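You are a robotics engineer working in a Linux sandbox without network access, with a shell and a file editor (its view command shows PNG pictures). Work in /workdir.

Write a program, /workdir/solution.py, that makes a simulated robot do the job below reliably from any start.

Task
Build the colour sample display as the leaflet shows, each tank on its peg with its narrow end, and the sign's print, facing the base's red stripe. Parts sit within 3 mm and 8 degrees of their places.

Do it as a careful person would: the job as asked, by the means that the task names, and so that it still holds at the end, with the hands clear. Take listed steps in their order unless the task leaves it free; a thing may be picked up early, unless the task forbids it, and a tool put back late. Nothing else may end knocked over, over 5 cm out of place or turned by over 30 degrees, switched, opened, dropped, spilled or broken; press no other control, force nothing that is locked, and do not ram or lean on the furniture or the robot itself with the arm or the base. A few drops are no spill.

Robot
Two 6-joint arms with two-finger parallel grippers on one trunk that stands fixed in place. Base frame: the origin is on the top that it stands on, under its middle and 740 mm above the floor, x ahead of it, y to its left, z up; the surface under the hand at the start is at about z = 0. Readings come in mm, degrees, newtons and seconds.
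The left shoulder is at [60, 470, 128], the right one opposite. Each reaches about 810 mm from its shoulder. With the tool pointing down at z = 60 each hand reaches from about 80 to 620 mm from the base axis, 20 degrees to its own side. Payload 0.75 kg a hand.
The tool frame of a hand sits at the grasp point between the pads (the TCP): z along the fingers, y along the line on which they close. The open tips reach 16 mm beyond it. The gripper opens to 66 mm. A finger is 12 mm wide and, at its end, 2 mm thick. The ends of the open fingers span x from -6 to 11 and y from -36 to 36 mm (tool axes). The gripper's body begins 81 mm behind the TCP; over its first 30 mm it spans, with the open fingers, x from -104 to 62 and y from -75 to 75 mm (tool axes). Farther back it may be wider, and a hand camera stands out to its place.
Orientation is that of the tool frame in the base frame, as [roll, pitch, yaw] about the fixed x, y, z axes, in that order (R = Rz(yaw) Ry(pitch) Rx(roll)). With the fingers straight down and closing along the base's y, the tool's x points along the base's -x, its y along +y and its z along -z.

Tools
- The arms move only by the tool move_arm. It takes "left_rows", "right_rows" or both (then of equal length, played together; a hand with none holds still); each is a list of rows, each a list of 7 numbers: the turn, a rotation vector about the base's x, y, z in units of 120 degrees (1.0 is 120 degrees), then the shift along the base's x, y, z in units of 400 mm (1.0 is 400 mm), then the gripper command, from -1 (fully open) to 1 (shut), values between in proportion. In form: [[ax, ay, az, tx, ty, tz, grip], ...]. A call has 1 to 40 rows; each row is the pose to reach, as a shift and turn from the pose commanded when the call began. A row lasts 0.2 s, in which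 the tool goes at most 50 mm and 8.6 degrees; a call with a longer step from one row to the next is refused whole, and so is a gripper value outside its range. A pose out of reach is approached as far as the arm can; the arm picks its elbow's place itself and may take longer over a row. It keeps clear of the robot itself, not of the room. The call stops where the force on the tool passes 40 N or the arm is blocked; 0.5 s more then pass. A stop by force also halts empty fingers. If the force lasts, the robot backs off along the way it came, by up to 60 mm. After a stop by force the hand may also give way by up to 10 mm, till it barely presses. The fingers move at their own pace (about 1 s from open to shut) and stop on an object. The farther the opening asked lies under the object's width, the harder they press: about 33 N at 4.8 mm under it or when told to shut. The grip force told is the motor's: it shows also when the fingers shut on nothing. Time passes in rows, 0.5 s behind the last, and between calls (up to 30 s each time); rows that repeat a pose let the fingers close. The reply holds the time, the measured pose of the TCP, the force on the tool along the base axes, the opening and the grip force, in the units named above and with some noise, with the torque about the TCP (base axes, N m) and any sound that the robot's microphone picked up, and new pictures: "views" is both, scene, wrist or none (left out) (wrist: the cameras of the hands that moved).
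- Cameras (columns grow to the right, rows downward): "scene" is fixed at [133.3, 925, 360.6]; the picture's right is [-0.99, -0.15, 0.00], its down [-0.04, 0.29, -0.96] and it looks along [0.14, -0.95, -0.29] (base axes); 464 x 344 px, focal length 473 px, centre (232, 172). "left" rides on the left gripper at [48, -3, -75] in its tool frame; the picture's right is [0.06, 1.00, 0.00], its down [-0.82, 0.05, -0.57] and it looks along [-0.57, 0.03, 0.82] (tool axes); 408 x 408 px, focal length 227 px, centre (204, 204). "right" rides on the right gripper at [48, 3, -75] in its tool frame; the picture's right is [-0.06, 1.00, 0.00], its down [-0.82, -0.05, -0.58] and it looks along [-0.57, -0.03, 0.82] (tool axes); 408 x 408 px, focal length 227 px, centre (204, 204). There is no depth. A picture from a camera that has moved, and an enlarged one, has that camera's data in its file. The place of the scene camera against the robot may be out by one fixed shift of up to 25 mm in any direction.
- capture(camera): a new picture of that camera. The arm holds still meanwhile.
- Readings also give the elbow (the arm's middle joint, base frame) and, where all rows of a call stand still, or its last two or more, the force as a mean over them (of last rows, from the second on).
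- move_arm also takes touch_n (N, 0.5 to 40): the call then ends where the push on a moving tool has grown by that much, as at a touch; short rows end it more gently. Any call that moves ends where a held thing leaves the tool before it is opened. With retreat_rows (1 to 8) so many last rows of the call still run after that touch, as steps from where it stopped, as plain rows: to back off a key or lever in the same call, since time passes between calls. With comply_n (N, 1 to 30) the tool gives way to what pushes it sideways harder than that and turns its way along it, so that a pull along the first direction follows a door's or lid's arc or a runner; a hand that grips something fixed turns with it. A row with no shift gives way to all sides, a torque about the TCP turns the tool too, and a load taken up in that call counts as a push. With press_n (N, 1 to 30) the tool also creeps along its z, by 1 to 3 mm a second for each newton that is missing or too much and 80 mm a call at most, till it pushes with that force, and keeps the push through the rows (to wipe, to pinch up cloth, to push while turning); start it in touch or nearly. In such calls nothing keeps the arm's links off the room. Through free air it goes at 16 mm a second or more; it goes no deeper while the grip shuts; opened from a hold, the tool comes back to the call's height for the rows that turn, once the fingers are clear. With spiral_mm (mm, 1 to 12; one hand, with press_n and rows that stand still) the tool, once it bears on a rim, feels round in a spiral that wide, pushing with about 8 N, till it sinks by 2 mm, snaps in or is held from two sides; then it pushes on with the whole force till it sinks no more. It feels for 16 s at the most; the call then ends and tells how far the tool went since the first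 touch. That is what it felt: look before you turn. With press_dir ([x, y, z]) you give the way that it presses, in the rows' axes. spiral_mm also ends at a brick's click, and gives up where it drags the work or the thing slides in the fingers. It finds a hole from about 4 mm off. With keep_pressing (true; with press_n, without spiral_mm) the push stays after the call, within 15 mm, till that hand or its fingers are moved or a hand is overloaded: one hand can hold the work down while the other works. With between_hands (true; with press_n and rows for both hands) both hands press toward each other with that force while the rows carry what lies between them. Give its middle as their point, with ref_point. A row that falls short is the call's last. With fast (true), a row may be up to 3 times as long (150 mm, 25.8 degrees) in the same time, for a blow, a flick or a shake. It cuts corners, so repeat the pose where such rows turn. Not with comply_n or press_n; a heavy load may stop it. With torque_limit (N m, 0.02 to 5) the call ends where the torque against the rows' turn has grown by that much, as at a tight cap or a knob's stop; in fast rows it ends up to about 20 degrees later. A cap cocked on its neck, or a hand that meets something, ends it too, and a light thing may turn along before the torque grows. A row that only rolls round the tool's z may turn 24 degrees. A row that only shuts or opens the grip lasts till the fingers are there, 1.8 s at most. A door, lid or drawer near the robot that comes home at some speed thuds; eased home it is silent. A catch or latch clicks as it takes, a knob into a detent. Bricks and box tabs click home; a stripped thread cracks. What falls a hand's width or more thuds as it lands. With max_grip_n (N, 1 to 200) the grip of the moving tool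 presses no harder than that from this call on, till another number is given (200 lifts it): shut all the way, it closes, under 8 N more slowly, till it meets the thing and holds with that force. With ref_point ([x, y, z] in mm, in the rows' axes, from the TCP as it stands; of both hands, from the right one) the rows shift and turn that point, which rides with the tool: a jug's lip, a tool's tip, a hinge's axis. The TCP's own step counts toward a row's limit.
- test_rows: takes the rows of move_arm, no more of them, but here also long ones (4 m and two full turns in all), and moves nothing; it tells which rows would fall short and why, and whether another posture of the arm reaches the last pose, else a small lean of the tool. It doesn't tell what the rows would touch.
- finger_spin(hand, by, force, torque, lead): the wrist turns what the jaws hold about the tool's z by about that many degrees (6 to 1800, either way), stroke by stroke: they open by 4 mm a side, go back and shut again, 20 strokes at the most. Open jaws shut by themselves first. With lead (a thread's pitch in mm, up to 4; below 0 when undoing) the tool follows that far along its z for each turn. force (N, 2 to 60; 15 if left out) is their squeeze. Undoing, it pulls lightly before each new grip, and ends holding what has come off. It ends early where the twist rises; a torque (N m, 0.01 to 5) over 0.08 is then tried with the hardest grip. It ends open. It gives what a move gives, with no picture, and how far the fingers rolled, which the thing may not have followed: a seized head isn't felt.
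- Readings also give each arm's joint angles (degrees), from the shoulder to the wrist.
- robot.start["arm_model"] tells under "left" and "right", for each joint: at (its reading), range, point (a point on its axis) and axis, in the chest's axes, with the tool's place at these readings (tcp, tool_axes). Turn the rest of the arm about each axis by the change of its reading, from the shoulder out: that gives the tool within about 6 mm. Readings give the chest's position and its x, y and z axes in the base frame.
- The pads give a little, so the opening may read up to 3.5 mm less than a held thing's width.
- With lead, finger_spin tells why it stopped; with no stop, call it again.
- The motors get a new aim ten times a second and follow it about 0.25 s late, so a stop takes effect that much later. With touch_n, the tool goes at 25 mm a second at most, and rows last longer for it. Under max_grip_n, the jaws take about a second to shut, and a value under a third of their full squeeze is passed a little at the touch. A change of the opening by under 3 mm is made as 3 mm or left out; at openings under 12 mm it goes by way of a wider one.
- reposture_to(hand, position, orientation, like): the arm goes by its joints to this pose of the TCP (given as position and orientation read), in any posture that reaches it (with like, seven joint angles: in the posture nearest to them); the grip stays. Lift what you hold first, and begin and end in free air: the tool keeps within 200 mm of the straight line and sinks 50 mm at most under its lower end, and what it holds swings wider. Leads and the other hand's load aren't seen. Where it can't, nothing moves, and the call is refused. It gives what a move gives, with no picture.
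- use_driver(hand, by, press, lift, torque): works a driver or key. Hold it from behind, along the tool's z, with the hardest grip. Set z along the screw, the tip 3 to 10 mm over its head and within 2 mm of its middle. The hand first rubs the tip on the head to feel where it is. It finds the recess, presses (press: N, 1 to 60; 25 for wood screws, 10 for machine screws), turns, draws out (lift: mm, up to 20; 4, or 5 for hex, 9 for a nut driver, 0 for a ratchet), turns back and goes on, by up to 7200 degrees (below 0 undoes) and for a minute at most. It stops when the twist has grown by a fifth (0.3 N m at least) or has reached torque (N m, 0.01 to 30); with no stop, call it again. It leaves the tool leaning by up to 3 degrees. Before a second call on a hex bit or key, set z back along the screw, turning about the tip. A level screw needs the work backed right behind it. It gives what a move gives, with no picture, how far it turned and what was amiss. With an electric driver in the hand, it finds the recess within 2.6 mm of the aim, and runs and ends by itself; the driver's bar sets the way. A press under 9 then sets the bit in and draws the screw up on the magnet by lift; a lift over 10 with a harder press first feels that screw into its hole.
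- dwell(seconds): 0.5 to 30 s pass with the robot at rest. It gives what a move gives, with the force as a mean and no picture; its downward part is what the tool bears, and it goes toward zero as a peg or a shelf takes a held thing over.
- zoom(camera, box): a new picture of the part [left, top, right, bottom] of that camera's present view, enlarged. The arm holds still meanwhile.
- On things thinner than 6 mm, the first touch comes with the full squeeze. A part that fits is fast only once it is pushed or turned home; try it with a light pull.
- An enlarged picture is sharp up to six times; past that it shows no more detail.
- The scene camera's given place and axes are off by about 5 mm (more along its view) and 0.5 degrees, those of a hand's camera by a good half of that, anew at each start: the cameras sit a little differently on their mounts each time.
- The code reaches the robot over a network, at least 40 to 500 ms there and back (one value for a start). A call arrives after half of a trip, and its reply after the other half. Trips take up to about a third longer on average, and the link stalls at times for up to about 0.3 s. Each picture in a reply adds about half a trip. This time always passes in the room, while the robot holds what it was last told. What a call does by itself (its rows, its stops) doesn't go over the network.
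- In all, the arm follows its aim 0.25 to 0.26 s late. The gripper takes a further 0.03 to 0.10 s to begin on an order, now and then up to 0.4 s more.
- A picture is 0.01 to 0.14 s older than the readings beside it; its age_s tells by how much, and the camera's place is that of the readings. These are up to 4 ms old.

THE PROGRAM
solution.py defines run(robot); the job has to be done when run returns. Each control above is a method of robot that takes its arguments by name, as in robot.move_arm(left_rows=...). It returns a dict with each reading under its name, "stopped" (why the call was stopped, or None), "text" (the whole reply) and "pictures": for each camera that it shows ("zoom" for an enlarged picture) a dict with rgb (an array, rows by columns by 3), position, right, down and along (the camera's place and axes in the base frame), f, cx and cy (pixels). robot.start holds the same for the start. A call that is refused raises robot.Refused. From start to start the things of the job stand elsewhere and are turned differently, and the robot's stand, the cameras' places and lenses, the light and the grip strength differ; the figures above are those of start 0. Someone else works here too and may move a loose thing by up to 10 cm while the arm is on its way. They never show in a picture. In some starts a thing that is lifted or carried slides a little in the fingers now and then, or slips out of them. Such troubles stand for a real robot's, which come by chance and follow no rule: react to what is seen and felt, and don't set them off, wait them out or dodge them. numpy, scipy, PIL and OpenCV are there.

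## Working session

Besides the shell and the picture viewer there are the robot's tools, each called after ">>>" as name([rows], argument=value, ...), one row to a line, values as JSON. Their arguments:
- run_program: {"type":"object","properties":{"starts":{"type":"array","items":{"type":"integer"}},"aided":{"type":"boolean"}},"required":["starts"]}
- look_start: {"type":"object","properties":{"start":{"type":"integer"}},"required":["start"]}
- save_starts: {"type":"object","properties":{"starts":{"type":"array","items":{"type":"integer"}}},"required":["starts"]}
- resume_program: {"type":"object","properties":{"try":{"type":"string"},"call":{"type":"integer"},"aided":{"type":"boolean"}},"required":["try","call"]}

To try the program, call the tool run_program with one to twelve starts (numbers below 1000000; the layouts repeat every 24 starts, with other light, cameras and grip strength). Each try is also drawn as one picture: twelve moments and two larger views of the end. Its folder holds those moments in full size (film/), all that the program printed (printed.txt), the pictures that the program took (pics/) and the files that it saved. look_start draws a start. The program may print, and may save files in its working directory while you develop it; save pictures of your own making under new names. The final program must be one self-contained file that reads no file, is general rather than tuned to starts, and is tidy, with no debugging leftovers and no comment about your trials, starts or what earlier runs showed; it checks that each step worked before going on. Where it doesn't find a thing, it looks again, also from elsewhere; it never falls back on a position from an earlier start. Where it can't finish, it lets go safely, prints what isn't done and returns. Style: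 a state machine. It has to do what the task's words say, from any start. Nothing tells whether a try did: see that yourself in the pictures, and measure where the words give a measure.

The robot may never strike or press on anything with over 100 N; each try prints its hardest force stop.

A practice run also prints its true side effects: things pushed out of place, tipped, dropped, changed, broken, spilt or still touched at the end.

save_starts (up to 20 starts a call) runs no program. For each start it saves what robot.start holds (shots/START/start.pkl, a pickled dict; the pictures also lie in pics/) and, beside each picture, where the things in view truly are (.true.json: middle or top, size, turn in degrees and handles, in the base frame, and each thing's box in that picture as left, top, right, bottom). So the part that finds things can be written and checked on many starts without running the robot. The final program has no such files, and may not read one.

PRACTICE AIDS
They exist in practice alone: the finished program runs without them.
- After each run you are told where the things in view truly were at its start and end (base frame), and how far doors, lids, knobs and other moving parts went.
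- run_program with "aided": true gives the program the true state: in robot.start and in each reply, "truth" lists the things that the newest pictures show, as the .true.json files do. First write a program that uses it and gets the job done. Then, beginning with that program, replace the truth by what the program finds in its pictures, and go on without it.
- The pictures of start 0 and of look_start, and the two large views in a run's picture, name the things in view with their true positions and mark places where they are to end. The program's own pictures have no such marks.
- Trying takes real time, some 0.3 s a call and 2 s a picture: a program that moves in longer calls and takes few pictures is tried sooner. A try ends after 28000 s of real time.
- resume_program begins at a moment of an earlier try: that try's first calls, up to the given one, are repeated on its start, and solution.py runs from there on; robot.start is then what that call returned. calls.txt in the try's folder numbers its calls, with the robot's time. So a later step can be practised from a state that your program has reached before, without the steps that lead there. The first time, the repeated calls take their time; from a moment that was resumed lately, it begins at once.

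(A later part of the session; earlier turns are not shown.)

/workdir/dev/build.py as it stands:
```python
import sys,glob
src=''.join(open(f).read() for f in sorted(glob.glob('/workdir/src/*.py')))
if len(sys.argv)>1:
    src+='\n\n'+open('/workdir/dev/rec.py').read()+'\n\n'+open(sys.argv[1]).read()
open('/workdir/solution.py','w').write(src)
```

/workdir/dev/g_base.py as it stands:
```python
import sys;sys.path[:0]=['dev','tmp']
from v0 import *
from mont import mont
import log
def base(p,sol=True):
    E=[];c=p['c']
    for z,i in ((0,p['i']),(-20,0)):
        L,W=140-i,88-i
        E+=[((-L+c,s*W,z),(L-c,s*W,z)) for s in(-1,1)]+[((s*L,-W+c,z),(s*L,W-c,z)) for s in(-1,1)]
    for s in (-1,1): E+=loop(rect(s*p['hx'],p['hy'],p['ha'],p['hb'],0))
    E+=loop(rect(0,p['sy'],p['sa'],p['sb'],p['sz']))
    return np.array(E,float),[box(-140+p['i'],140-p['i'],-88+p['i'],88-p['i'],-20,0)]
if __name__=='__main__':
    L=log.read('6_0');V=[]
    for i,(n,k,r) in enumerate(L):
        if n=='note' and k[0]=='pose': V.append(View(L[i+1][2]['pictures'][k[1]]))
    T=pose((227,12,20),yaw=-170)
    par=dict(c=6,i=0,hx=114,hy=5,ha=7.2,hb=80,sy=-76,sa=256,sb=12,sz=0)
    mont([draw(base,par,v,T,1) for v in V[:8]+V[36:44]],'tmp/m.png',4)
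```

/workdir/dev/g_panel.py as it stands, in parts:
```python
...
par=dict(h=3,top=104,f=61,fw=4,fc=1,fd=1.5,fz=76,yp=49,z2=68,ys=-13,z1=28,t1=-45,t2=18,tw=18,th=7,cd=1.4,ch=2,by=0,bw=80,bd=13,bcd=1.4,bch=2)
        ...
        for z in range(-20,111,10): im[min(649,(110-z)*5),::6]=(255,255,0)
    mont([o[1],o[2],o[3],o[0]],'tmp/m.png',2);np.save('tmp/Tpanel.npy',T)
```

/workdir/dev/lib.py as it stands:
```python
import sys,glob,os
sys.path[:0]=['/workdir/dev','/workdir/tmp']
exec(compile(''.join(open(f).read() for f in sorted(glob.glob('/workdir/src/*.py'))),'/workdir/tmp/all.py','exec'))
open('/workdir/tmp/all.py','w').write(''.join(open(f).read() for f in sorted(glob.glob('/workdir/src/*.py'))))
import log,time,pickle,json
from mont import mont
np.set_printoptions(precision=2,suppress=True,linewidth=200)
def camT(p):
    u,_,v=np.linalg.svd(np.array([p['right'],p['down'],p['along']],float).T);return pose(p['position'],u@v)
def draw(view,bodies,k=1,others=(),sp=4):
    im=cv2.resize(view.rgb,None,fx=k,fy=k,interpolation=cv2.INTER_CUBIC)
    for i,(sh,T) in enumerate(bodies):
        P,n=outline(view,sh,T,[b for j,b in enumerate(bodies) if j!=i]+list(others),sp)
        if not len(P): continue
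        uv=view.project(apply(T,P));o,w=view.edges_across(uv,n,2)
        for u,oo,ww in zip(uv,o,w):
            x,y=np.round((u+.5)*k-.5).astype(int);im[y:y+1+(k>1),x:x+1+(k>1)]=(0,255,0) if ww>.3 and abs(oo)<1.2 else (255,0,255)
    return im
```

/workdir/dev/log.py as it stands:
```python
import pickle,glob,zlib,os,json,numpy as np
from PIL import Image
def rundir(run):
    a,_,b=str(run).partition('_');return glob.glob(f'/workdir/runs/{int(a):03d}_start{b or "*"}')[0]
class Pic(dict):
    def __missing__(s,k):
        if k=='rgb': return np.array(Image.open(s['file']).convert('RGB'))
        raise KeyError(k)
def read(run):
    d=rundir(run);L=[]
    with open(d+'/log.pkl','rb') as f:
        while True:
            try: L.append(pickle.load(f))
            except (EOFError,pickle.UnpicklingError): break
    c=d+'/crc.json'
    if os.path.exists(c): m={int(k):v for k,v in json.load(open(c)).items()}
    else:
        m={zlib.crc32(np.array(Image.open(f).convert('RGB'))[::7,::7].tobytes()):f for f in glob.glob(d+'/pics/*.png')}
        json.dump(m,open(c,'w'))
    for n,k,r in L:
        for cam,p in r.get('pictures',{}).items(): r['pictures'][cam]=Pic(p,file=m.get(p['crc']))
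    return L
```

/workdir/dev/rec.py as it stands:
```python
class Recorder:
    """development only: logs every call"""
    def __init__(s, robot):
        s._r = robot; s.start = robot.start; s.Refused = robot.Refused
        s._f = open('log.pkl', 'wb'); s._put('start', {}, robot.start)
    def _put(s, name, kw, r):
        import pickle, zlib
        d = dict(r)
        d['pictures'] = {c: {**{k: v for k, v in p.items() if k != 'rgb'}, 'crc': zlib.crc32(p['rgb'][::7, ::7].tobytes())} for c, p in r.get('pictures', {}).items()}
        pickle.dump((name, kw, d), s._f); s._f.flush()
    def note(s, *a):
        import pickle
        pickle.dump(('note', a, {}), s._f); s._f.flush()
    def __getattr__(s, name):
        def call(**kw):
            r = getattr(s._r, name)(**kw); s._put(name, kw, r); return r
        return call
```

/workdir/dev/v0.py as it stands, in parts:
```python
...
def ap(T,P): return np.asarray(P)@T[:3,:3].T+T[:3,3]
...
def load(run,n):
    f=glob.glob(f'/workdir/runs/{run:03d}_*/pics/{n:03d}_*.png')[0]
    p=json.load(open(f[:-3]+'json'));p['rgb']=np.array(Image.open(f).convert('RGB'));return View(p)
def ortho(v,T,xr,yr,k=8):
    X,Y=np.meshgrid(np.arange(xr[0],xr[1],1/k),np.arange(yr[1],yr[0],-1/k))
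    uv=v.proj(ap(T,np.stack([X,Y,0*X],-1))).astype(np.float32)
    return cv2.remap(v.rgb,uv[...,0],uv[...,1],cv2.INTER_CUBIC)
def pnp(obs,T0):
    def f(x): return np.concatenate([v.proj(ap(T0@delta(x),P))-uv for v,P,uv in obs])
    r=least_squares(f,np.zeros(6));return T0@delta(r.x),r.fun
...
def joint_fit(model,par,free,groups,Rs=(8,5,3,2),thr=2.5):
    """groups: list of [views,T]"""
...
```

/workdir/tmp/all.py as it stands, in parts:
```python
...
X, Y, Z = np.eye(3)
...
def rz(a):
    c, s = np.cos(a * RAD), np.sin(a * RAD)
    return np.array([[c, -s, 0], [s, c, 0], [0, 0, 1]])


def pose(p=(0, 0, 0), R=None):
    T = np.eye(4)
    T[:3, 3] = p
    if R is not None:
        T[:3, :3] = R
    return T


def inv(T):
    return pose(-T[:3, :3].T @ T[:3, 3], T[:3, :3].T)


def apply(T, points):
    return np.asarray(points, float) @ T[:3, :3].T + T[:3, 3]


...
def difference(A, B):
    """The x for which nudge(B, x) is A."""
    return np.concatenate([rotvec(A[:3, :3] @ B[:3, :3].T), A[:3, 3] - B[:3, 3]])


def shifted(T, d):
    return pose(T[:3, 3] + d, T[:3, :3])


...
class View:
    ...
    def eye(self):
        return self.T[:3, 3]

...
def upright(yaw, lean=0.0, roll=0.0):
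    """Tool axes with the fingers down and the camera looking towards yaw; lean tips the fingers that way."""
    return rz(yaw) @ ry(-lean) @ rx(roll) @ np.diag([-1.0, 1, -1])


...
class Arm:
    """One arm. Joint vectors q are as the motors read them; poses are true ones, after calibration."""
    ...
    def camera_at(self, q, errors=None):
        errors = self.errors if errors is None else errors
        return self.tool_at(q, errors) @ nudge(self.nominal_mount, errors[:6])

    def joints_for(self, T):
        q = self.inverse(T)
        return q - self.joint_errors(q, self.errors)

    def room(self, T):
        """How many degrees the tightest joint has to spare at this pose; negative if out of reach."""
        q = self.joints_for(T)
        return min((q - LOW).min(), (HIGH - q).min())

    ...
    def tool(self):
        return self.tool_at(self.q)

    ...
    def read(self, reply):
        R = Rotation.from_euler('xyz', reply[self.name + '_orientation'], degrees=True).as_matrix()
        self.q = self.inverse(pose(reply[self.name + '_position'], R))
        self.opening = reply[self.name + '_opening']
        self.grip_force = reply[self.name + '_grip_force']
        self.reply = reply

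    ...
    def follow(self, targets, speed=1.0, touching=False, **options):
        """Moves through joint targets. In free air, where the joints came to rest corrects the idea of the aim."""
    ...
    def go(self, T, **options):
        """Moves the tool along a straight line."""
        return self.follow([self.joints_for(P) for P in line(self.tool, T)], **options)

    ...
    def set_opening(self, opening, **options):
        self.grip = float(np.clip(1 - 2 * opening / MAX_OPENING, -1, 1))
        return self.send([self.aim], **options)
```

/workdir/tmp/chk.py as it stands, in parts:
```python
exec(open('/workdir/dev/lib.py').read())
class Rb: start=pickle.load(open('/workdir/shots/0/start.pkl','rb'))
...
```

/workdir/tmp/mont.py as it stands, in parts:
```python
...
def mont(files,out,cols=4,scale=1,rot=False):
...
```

View /workdir/tmp/m.png

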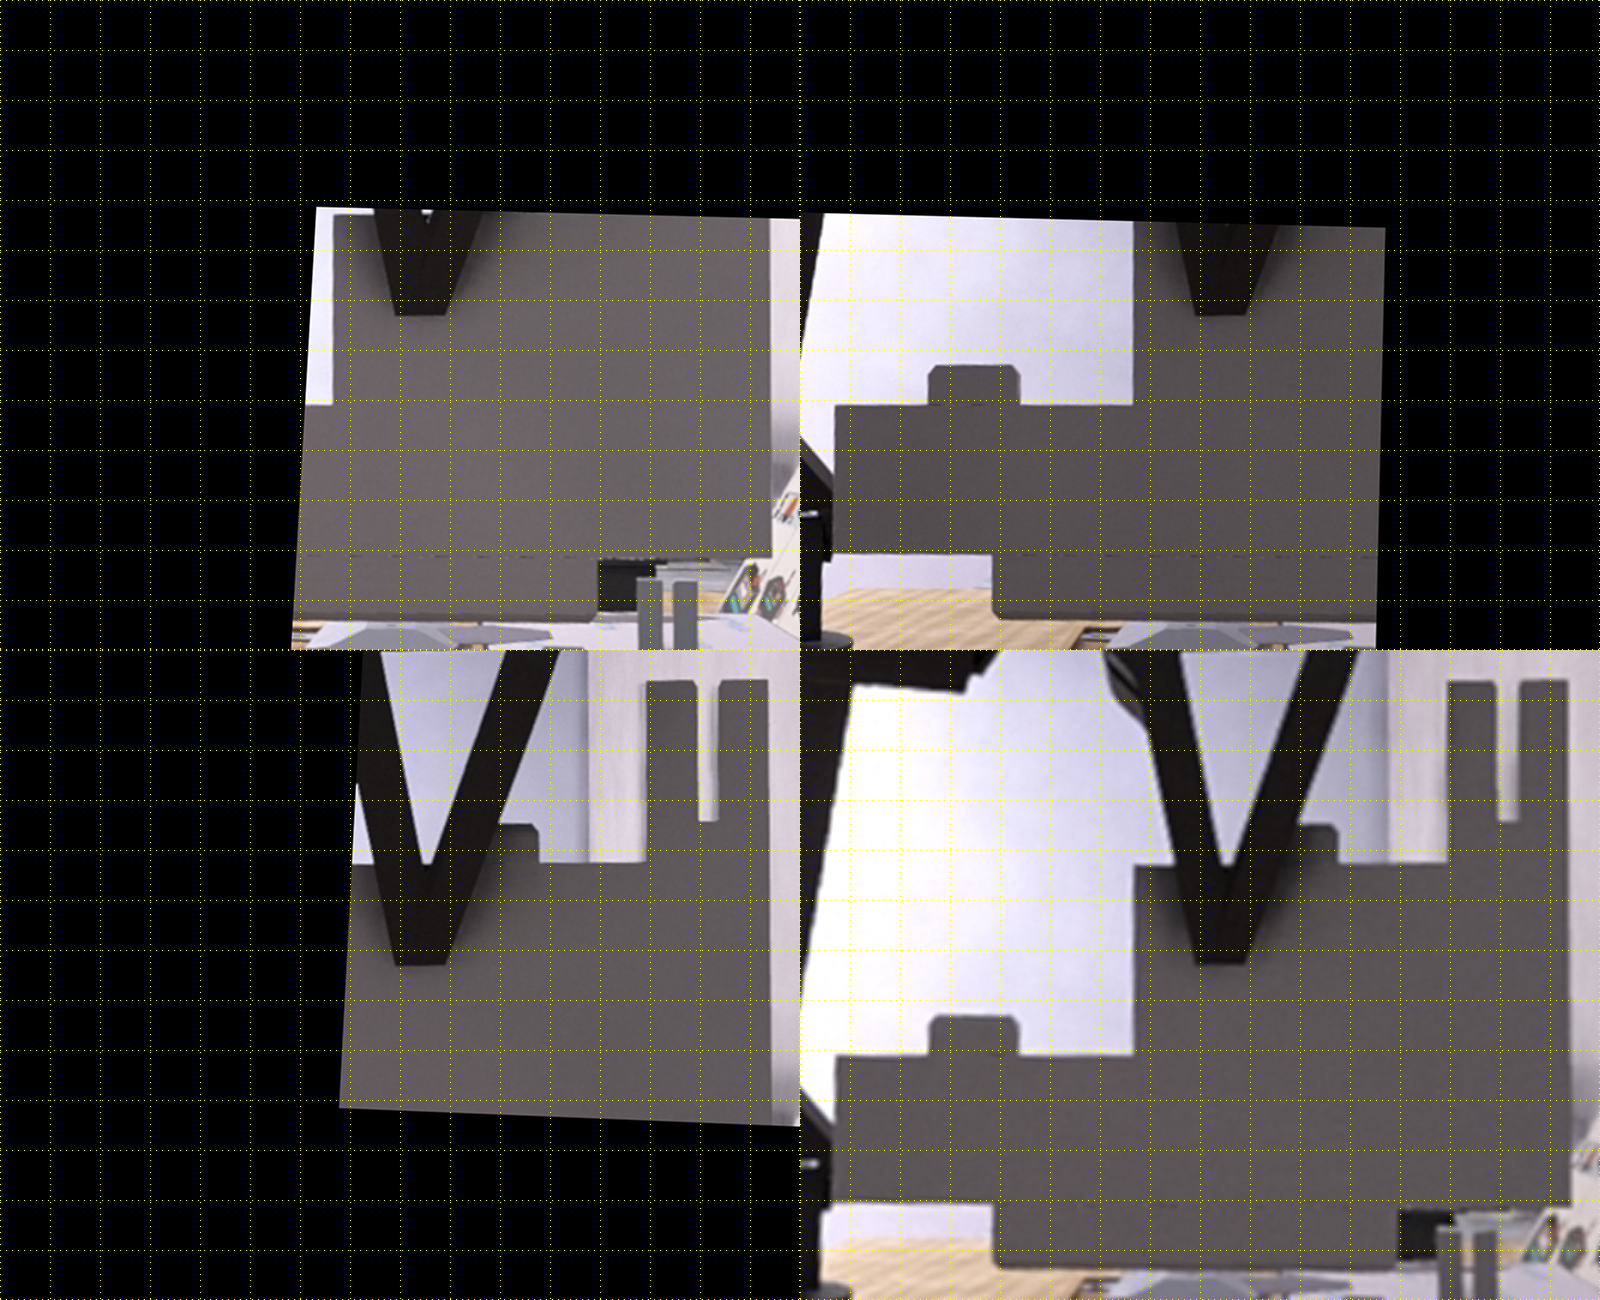

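```bash
cd /workdir && cat > tmp/q.py <<'E'
import sys;sys.path[:0]=['dev','tmp']
from g_panel import *
import g_base
V=[load(8,n) for n in (65,66,67,68,69)];T=np.load('tmp/Tpanel.npy')
par.update(z1=29.5,th=8,t2=19,by=-1,fz=76,z2=67.5)
G=[[V,T]]
free=[k for k in par if k not in('h','cd','bcd','fd','ch','bch')]
p=joint_fit(panel,par,free,G,(6,4,3,2,2),thr=4)
v=load(8,72);k=1/.85
T2,r=pnp([(v,[3,73,0],np.array([92,503-347])*k),(v,[-3,73,0],np.array([81,501-347])*k),(v,[3,-73,0],np.array([253,523-347])*k),(v,[3,-73,30],np.array([256,580-347])*k),(v,[3,-13,30],np.array([204,581-347])*k),(v,[3,39,-12],np.array([138,480-347])*k)],pose((300,30,160),yaw=-150));print(r)
G.append([[v],T2])
p=joint_fit(panel,p,list(par),G,(4,3,2,2),thr=3)
mont([draw(panel,p,v,G[0][1]) for v in V[1:4]]+[draw(panel,p,load(8,72),G[1][1])],'tmp/m.png',2,0.9)
# base
V=[load(8,n) for n in (4,5,6,7,8,9)];W=[load(8,n) for n in (11,13)]
bp=dict(c=6,i=0,hx=114,hy=7.5,ha=7.2,hb=80.5,sy=-78.6,sa=258,sb=11.4,sz=0.5)
exec(open('dev/lib.py').read().replace('def draw','def draw2'),g:={})
Lg=log.read('8_0');Z=[(Lg[i-1][1],r) for i,(n,k,r) in enumerate(Lg) if n=='zoom']
for v,z in zip(V+W,Z): v.T=z[0][2]
for v in V+W:
    g_=cv2.dilate(((v.rgb.astype(int)[...,2]-v.rgb[...,0]<2)&(v.rgb.max(2)<75)&(v.rgb.min(2)>18)).astype(np.uint8),np.ones((1,1)))
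G=[[V,pose((227,12,20),yaw=-170)],[W,pose((227,12,20),yaw=-170)]]
bp=joint_fit(g_base.base,bp,[],G,(20,12,8,5),thr=3)
bp=joint_fit(g_base.base,bp,['hx','hy','ha','hb','sy','sa','sb'],G,(4,3,2,2),thr=3);print(G[0][1],G[1][1])
mont([draw(g_base.base,bp,v,G[0][1],1) for v in V]+[draw(g_base.base,bp,v,G[1][1],1) for v in W],'tmp/m2.png',4,1)
E
python3 tmp/q.py
```

```text
n 1110 med 0.15576693522814586 {'top': 103.55, 'f': 61.21, 'fw': 3.9, 'fc': 0.94, 'fz': 75.64, 'yp': 49.97, 'z2': 67.66, 'ys': -12.57, 'z1': 29.72, 't1': -44.47, 't2': 18.92, 'tw': 18.47, 'th': 8.07, 'by': -0.67, 'bw': 80.1, 'bd': 13.13}
[ 0.6  -1.83 -1.34  2.47 -0.55  0.55  0.7  -0.   -0.75 -0.74  1.35 -0.44]
n 1340 med 0.13773195126016374 {'h': 2.88, 'top': 103.68, 'f': 61.19, 'fw': 3.91, 'fc': 0.94, 'fd': 1.54, 'fz': 75.67, 'yp': 49.92, 'z2': 67.63, 'ys': -12.73, 'z1': 29.64, 't1': -44.88, 't2': 19.16, 'tw': 17.79, 'th': 8.03, 'cd': 1.41, 'ch': 1.84, 'by': -0.78, 'bw': 80.05, 'bd': 13.11, 'bcd': 1.19, 'bch': 1.81}
n 1137 med 0.34290111046529625 {}
n 1104 med 0.17471829609862854 {'hx': 114.24, 'hy': 7.76, 'ha': 6.62, 'hb': 81.27, 'sy': -78.67, 'sa': 256.97, 'sb': 11.37}
[[ -0.99   0.17  -0.   226.54]
 [ -0.17  -0.99  -0.    11.6 ]
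 [ -0.    -0.     1.    20.03]
 [  0.     0.     0.     1.  ]] [[ -0.98   0.18  -0.01 226.61]
 [ -0.18  -0.98  -0.    11.42]
 [ -0.01  -0.     1.    18.67]
 [  0.     0.     0.     1.  ]]
```

View /workdir/tmp/m.png

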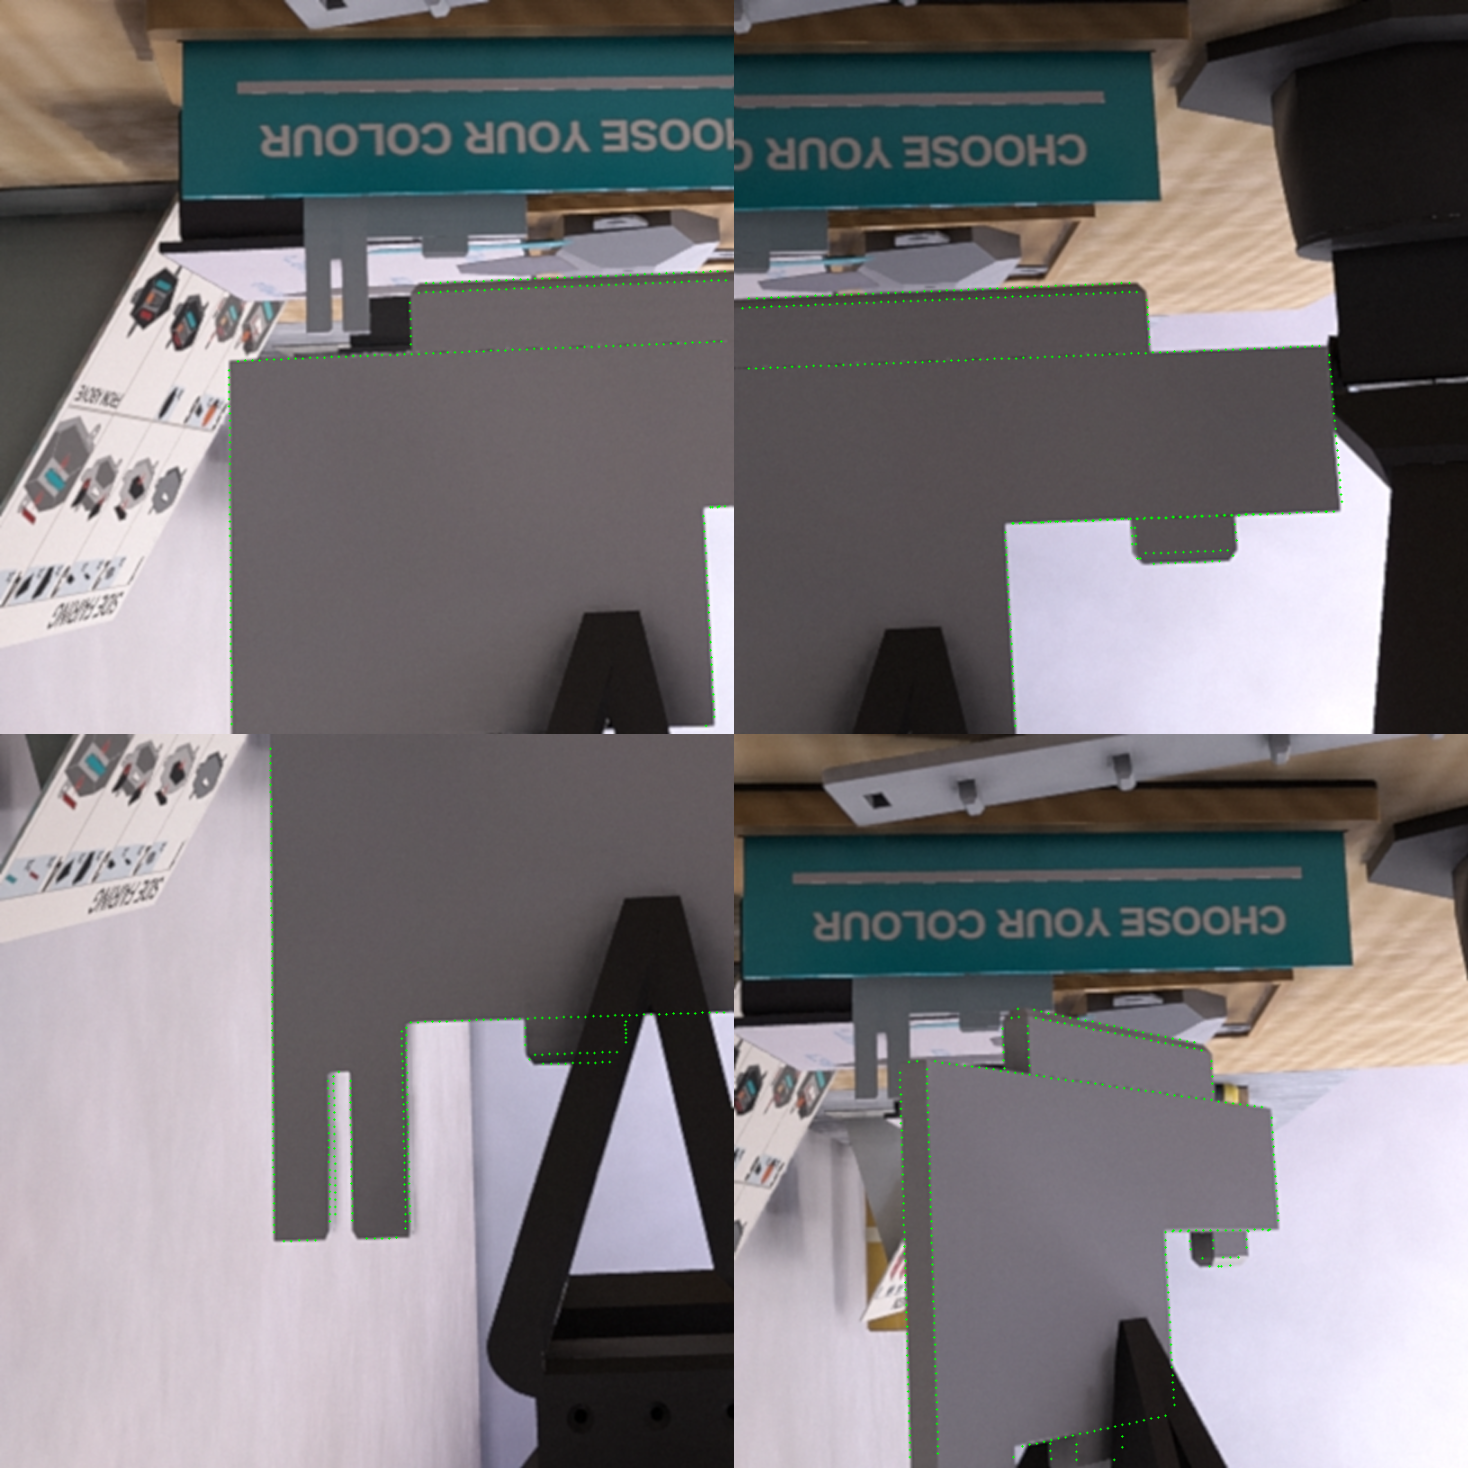

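```bash
cd /workdir && cat > tmp/q.py <<'E'
import sys;sys.path[:0]=['dev','tmp']
from g_panel import *
Lg=log.read('8_0');Z={int(r['pictures']['zoom']['file'].split('/')[-1][:3]):Lg[i-1][1] for i,(n,k,r) in enumerate(Lg) if n=='zoom'}
out=[]
for n,ax,off,xr,yr,k in ((41,1,0,(-80,80),(-130,30),4),(46,0,20,(-80,80),(-130,30),4),(42,1,0,(-160,160),(-290,30),2),(47,0,0,(-160,160),(-290,30),2)):
    v=load(8,n);v.T=Z[n][2];Lt=Z[n][4]
    e=ap(np.linalg.inv(Lt),v.T[:3,3]);print(e)
    M=np.eye(4);M[:3,0]=np.eye(3)[ax];M[:3,1]=[0,0,1];M[:3,2]=np.cross(M[:3,0],M[:3,1]);M[1-ax,3]=off*np.sign(e[1-ax])
    im=ortho(v,Lt@M,xr,yr,k);im=(255*(im/255.)**.6).astype(np.uint8)
    st=40//k
    for y in range(xr[0],xr[1],st): im[::(6 if y else 2),(y-xr[0])*k]=(255,255,0)
    for z in range(0,-300,-st):
        if (yr[1]-z)*k<640: im[(yr[1]-z)*k,::(6 if z else 2)]=(255,255,0)
    out.append(im)
mont(out,'tmp/m.png',2)
E
python3 tmp/q.py
```

```text
[-376.34   -3.51  -38.11]
[   3.2  -379.72  -37.25]
[-376.34   -3.51  -38.11]
[   3.2  -379.72  -37.25]
```

View /workdir/tmp/m.png

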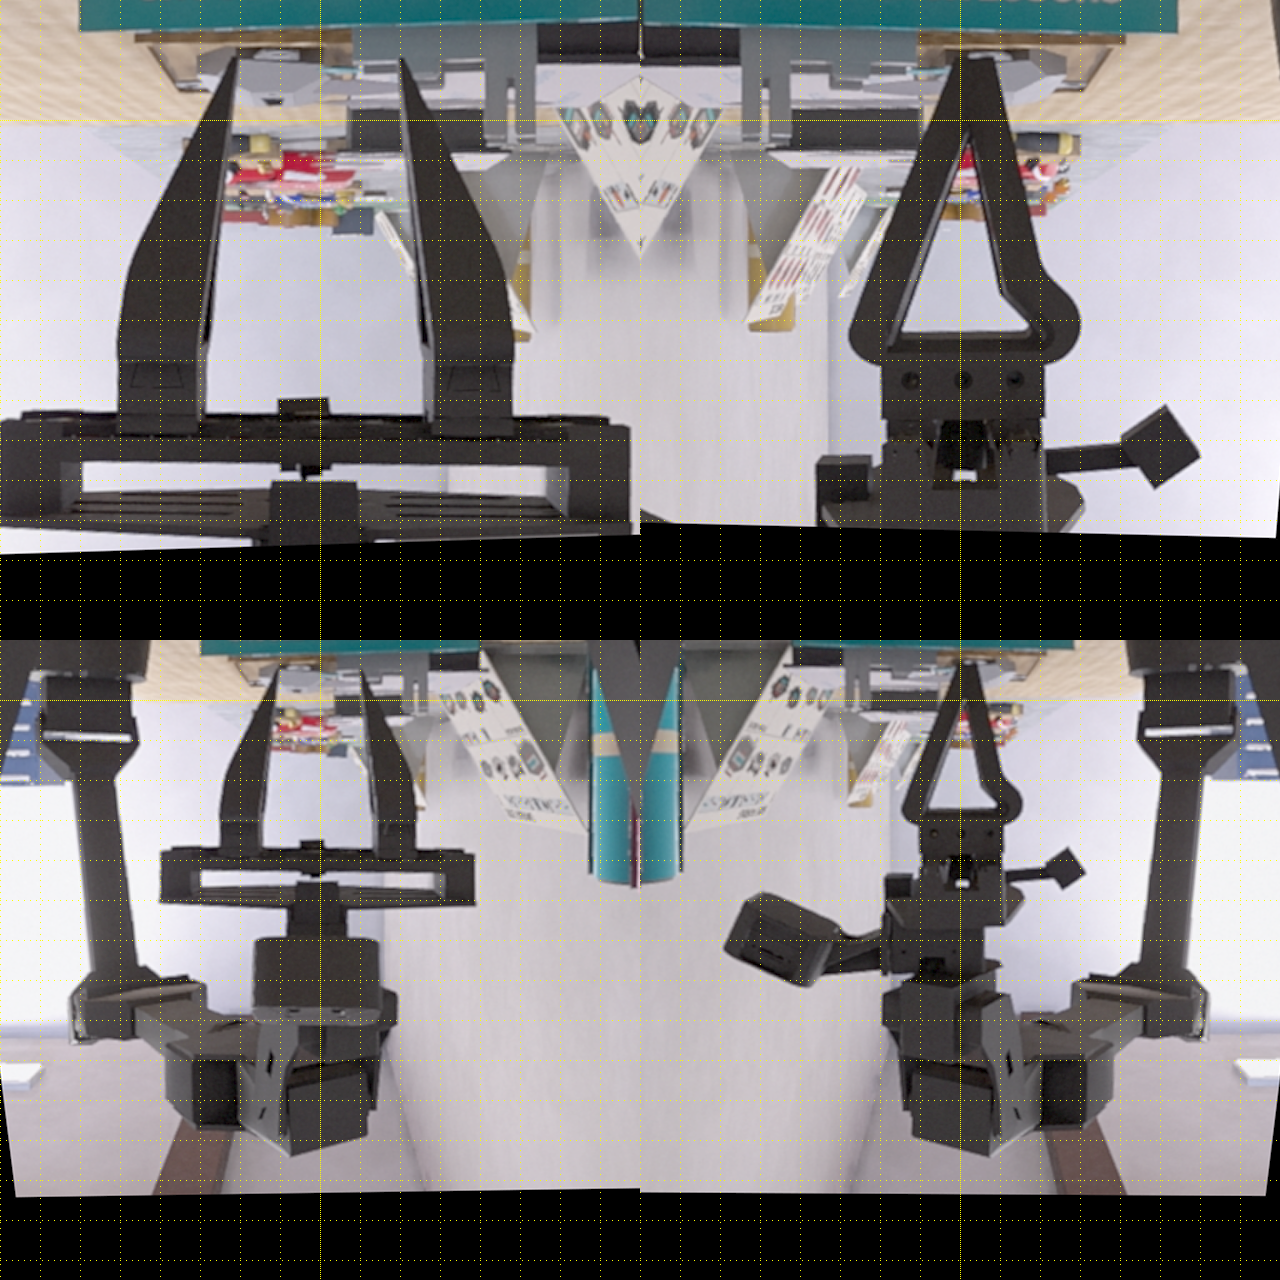

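```bash
cd /workdir && cat > dev/x2.py <<'E'
import time
np.set_printoptions(precision=2,suppress=True,linewidth=200)
def zoomat(robot,a,P,half):
    C=a.camera_at(a.q);l=apply(inv(C),P);u,v=l[:2]/l[2]*226.7+204
    u=int(np.clip(u,half,408-half));v=int(np.clip(v,half,408-half))
    robot.note('zoom',a.name,C,a.tool,L.tool,R.tool)
    return robot.zoom(camera=a.name,box=[u-half,v-half,u+half,v+half])
def jgo(a,T,**k):
    if a.room(T)<3: print('room',T[:3,3],a.room(T));return
    a.follow([a.joints_for(T)],**k)
def run(robot):
    global L,R
    robot=Recorder(robot);t=time.time()
    L,R=Arm(robot,'left'),Arm(robot,'right')
    L.errors=np.r_[0.08,-0.05,0.02,-1.69,2.03,2.09,0.7,1.05-.04*8,1.36-.43*4,-2.51,0.05,-1.08,-.04,-.43,-.12,.5]
    R.errors=np.r_[0.24,-0.19,0.05,1.27,-2.2,-0.97,-0.68,0.01-.08,0.41-.32,1.08,0.5,0.13,-.01,-.08,-.07,.02]
    jgo(L,pose([300,200,200],upright(-90,45)))
    O=np.array([364,-290,13.])
    for p,yaw,lean in (([310,-360,60],39,40),([300,-240,70],-51,40),([360,-290,90],0,0),([400,-340,60],129,30)):
        jgo(R,pose(np.add(p,[0,0,50]),upright(yaw,lean)));jgo(R,pose(p,upright(yaw,lean)));zoomat(robot,R,O,55);jgo(R,pose(np.add(p,[0,0,50]),upright(yaw,lean)))
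    shown=False
    for name,P,flip,y,z,force in (('orange',pose((364,-290,0),rz(129)),-90,6,19,200),('purple',pose((284,-338,0),rz(-86)),90,6,22,12),('green',pose((208,-266,0),rz(-85)),90,6,22,200),('white',pose((457,-351,0),rz(-11)),90,2,19,12),('black',pose((418,-428,0),rz(107)),-90,10,25,200)):
        G=P@pose((0,y,z),upright(flip))
        R.grip=-0.5;jgo(R,shifted(G,[0,0,70]));R.go(shifted(G,[0,0,20]));R.go(shifted(G,[0,0,4]),speed=.5);R.go(G,speed=.3)
        e=difference(R.tool,G);R.set_opening(0,max_grip_n=force);o=[R.opening,R.grip_force]
        ok=True
        for h in (15,50):
            ok=ok and R.go(shifted(G,[0,0,h]),speed=.5);o+=[R.opening]
        zoomat(robot,R,apply(R.tool,[0,0,8]),100)
        robot.dwell(seconds=4)
        ok=ok and R.go(shifted(G,[0,0,55]));o+=[R.opening]
        zoomat(robot,R,apply(R.tool,[0,0,8]),100)
        print(name,e,o,ok)
        if ok and not shown:
            shown=True
            R.go(shifted(G,[0,0,120]));jgo(R,pose([300,-20,230],upright(90,70)));zoomat(robot,L,R.tool[:3,3],34)
            jgo(R,pose([300,-20,230],upright(90,45,)));zoomat(robot,L,R.tool[:3,3],34)
            jgo(R,pose([300,-20,230],upright(0,0,0)));zoomat(robot,L,R.tool[:3,3],34)
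            jgo(R,shifted(G,[0,0,100]));zoomat(robot,R,apply(R.tool,[0,0,8]),100)
        R.go(shifted(G,[0,0,-1]),speed=.5);R.set_opening(50);R.go(shifted(G,[0,0,70]))
    print(time.time()-t)
E
python3 dev/build.py dev/x2.py
```

```text
(no output)
```

>>> run_program(starts=[0])

```text
start 0: the program ran to its end; ended at 149 s after 96 calls; force stops 0; side effects: none; picture: runs/009_start0/film.png
truly, at the start (base frame, mm): black display base middle [227.0, 12.0, 10.0], turned -170.0 degrees; stepped side panel middle [333.0, 395.0, 64.0], turned -98.0 degrees; stepped side panel middle [339.0, 440.0, 64.0], turned -98.0 degrees; pegged shelf middle [261.0, 238.0, 20.0], turned 4.0 degrees; pegged shelf middle [279.0, -164.0, 23.0], turned 9.0 degrees; red sample tank middle [427.0, -39.0, 13.0], turned -91.0 degrees; orange sample tank middle [364.0, -290.0, 13.0], turned 129.0 degrees; yellow sample tank middle [571.0, -222.0, 13.0], turned -38.0 degrees; green sample tank middle [208.0, -266.0, 13.0], turned -85.0 degrees; blue sample tank middle [123.0, -280.0, 13.0], turned 34.0 degrees; purple sample tank middle [284.0, -338.0, 13.0], turned -86.0 degrees; black sample tank middle [418.0, -428.0, 13.0], turned 107.0 degrees; white sample tank middle [457.0, -351.0, 13.0], turned -11.0 degrees; teal header sign middle [317.0, 352.0, 40.0], turned -8.0 degrees; shelf rest middle [279.0, -164.0, 8.0], turned 9.0 degrees; shelf rest middle [377.0, 231.0, 8.0], turned -19.0 degrees
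truly, at the end (base frame, mm): black display base middle [227.0, 12.0, 10.0], turned -170.0 degrees; stepped side panel middle [333.0, 395.0, 64.0], turned -98.0 degrees; stepped side panel middle [339.0, 440.0, 64.0], turned -98.0 degrees; pegged shelf middle [261.0, 238.0, 20.0], turned 4.0 degrees; pegged shelf middle [279.0, -164.0, 23.0], turned 9.0 degrees; red sample tank middle [427.0, -39.0, 13.0], turned -91.0 degrees; orange sample tank middle [364.0, -290.0, 13.0], turned 128.0 degrees; green sample tank middle [207.0, -267.0, 13.0], turned -85.0 degrees; blue sample tank middle [123.0, -280.0, 13.0], turned 34.0 degrees; purple sample tank middle [286.0, -338.0, 13.0], turned -87.0 degrees; black sample tank middle [419.0, -428.0, 13.0], turned 106.0 degrees; white sample tank middle [459.0, -351.0, 13.0], turned -11.0 degrees; teal header sign middle [317.0, 352.0, 40.0], turned -8.0 degrees; shelf rest middle [377.0, 231.0, 8.0], turned -19.0 degrees; slotted rack middle [324.0, 397.0, 9.0], turned -98.0 degrees; shelf rest middle [279.0, -164.0, 8.0], turned 9.0 degrees
orange [ 0.05  0.13  0.29 -0.46  0.38 -0.07] [27.9, 33.3, 27.9, 27.9, 27.9] True
purple [ 0.24 -0.17  0.24  0.22  0.27 -0.35] [28.6, 9.8, 28.6, 28.6, 28.6] True
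green [-0.37 -0.03 -0.27  0.54 -0.88 -1.07] [27.7, 33.3, 27.7, 27.7, 27.7] True
white [-0.04  0.14  0.09 -0.8   0.25  0.49] [27.7, 10.2, 27.7, 27.7, 27.7] True
black [ 0.    0.14 -0.19  0.4  -0.43 -0.56] [27.7, 33.1, 27.7, 27.7, 27.7] True
240.61316585540771
```

```bash
cd /workdir && python3 tmp/mont.py 9 1-200 5 0.85
```

```text
(no output)
```

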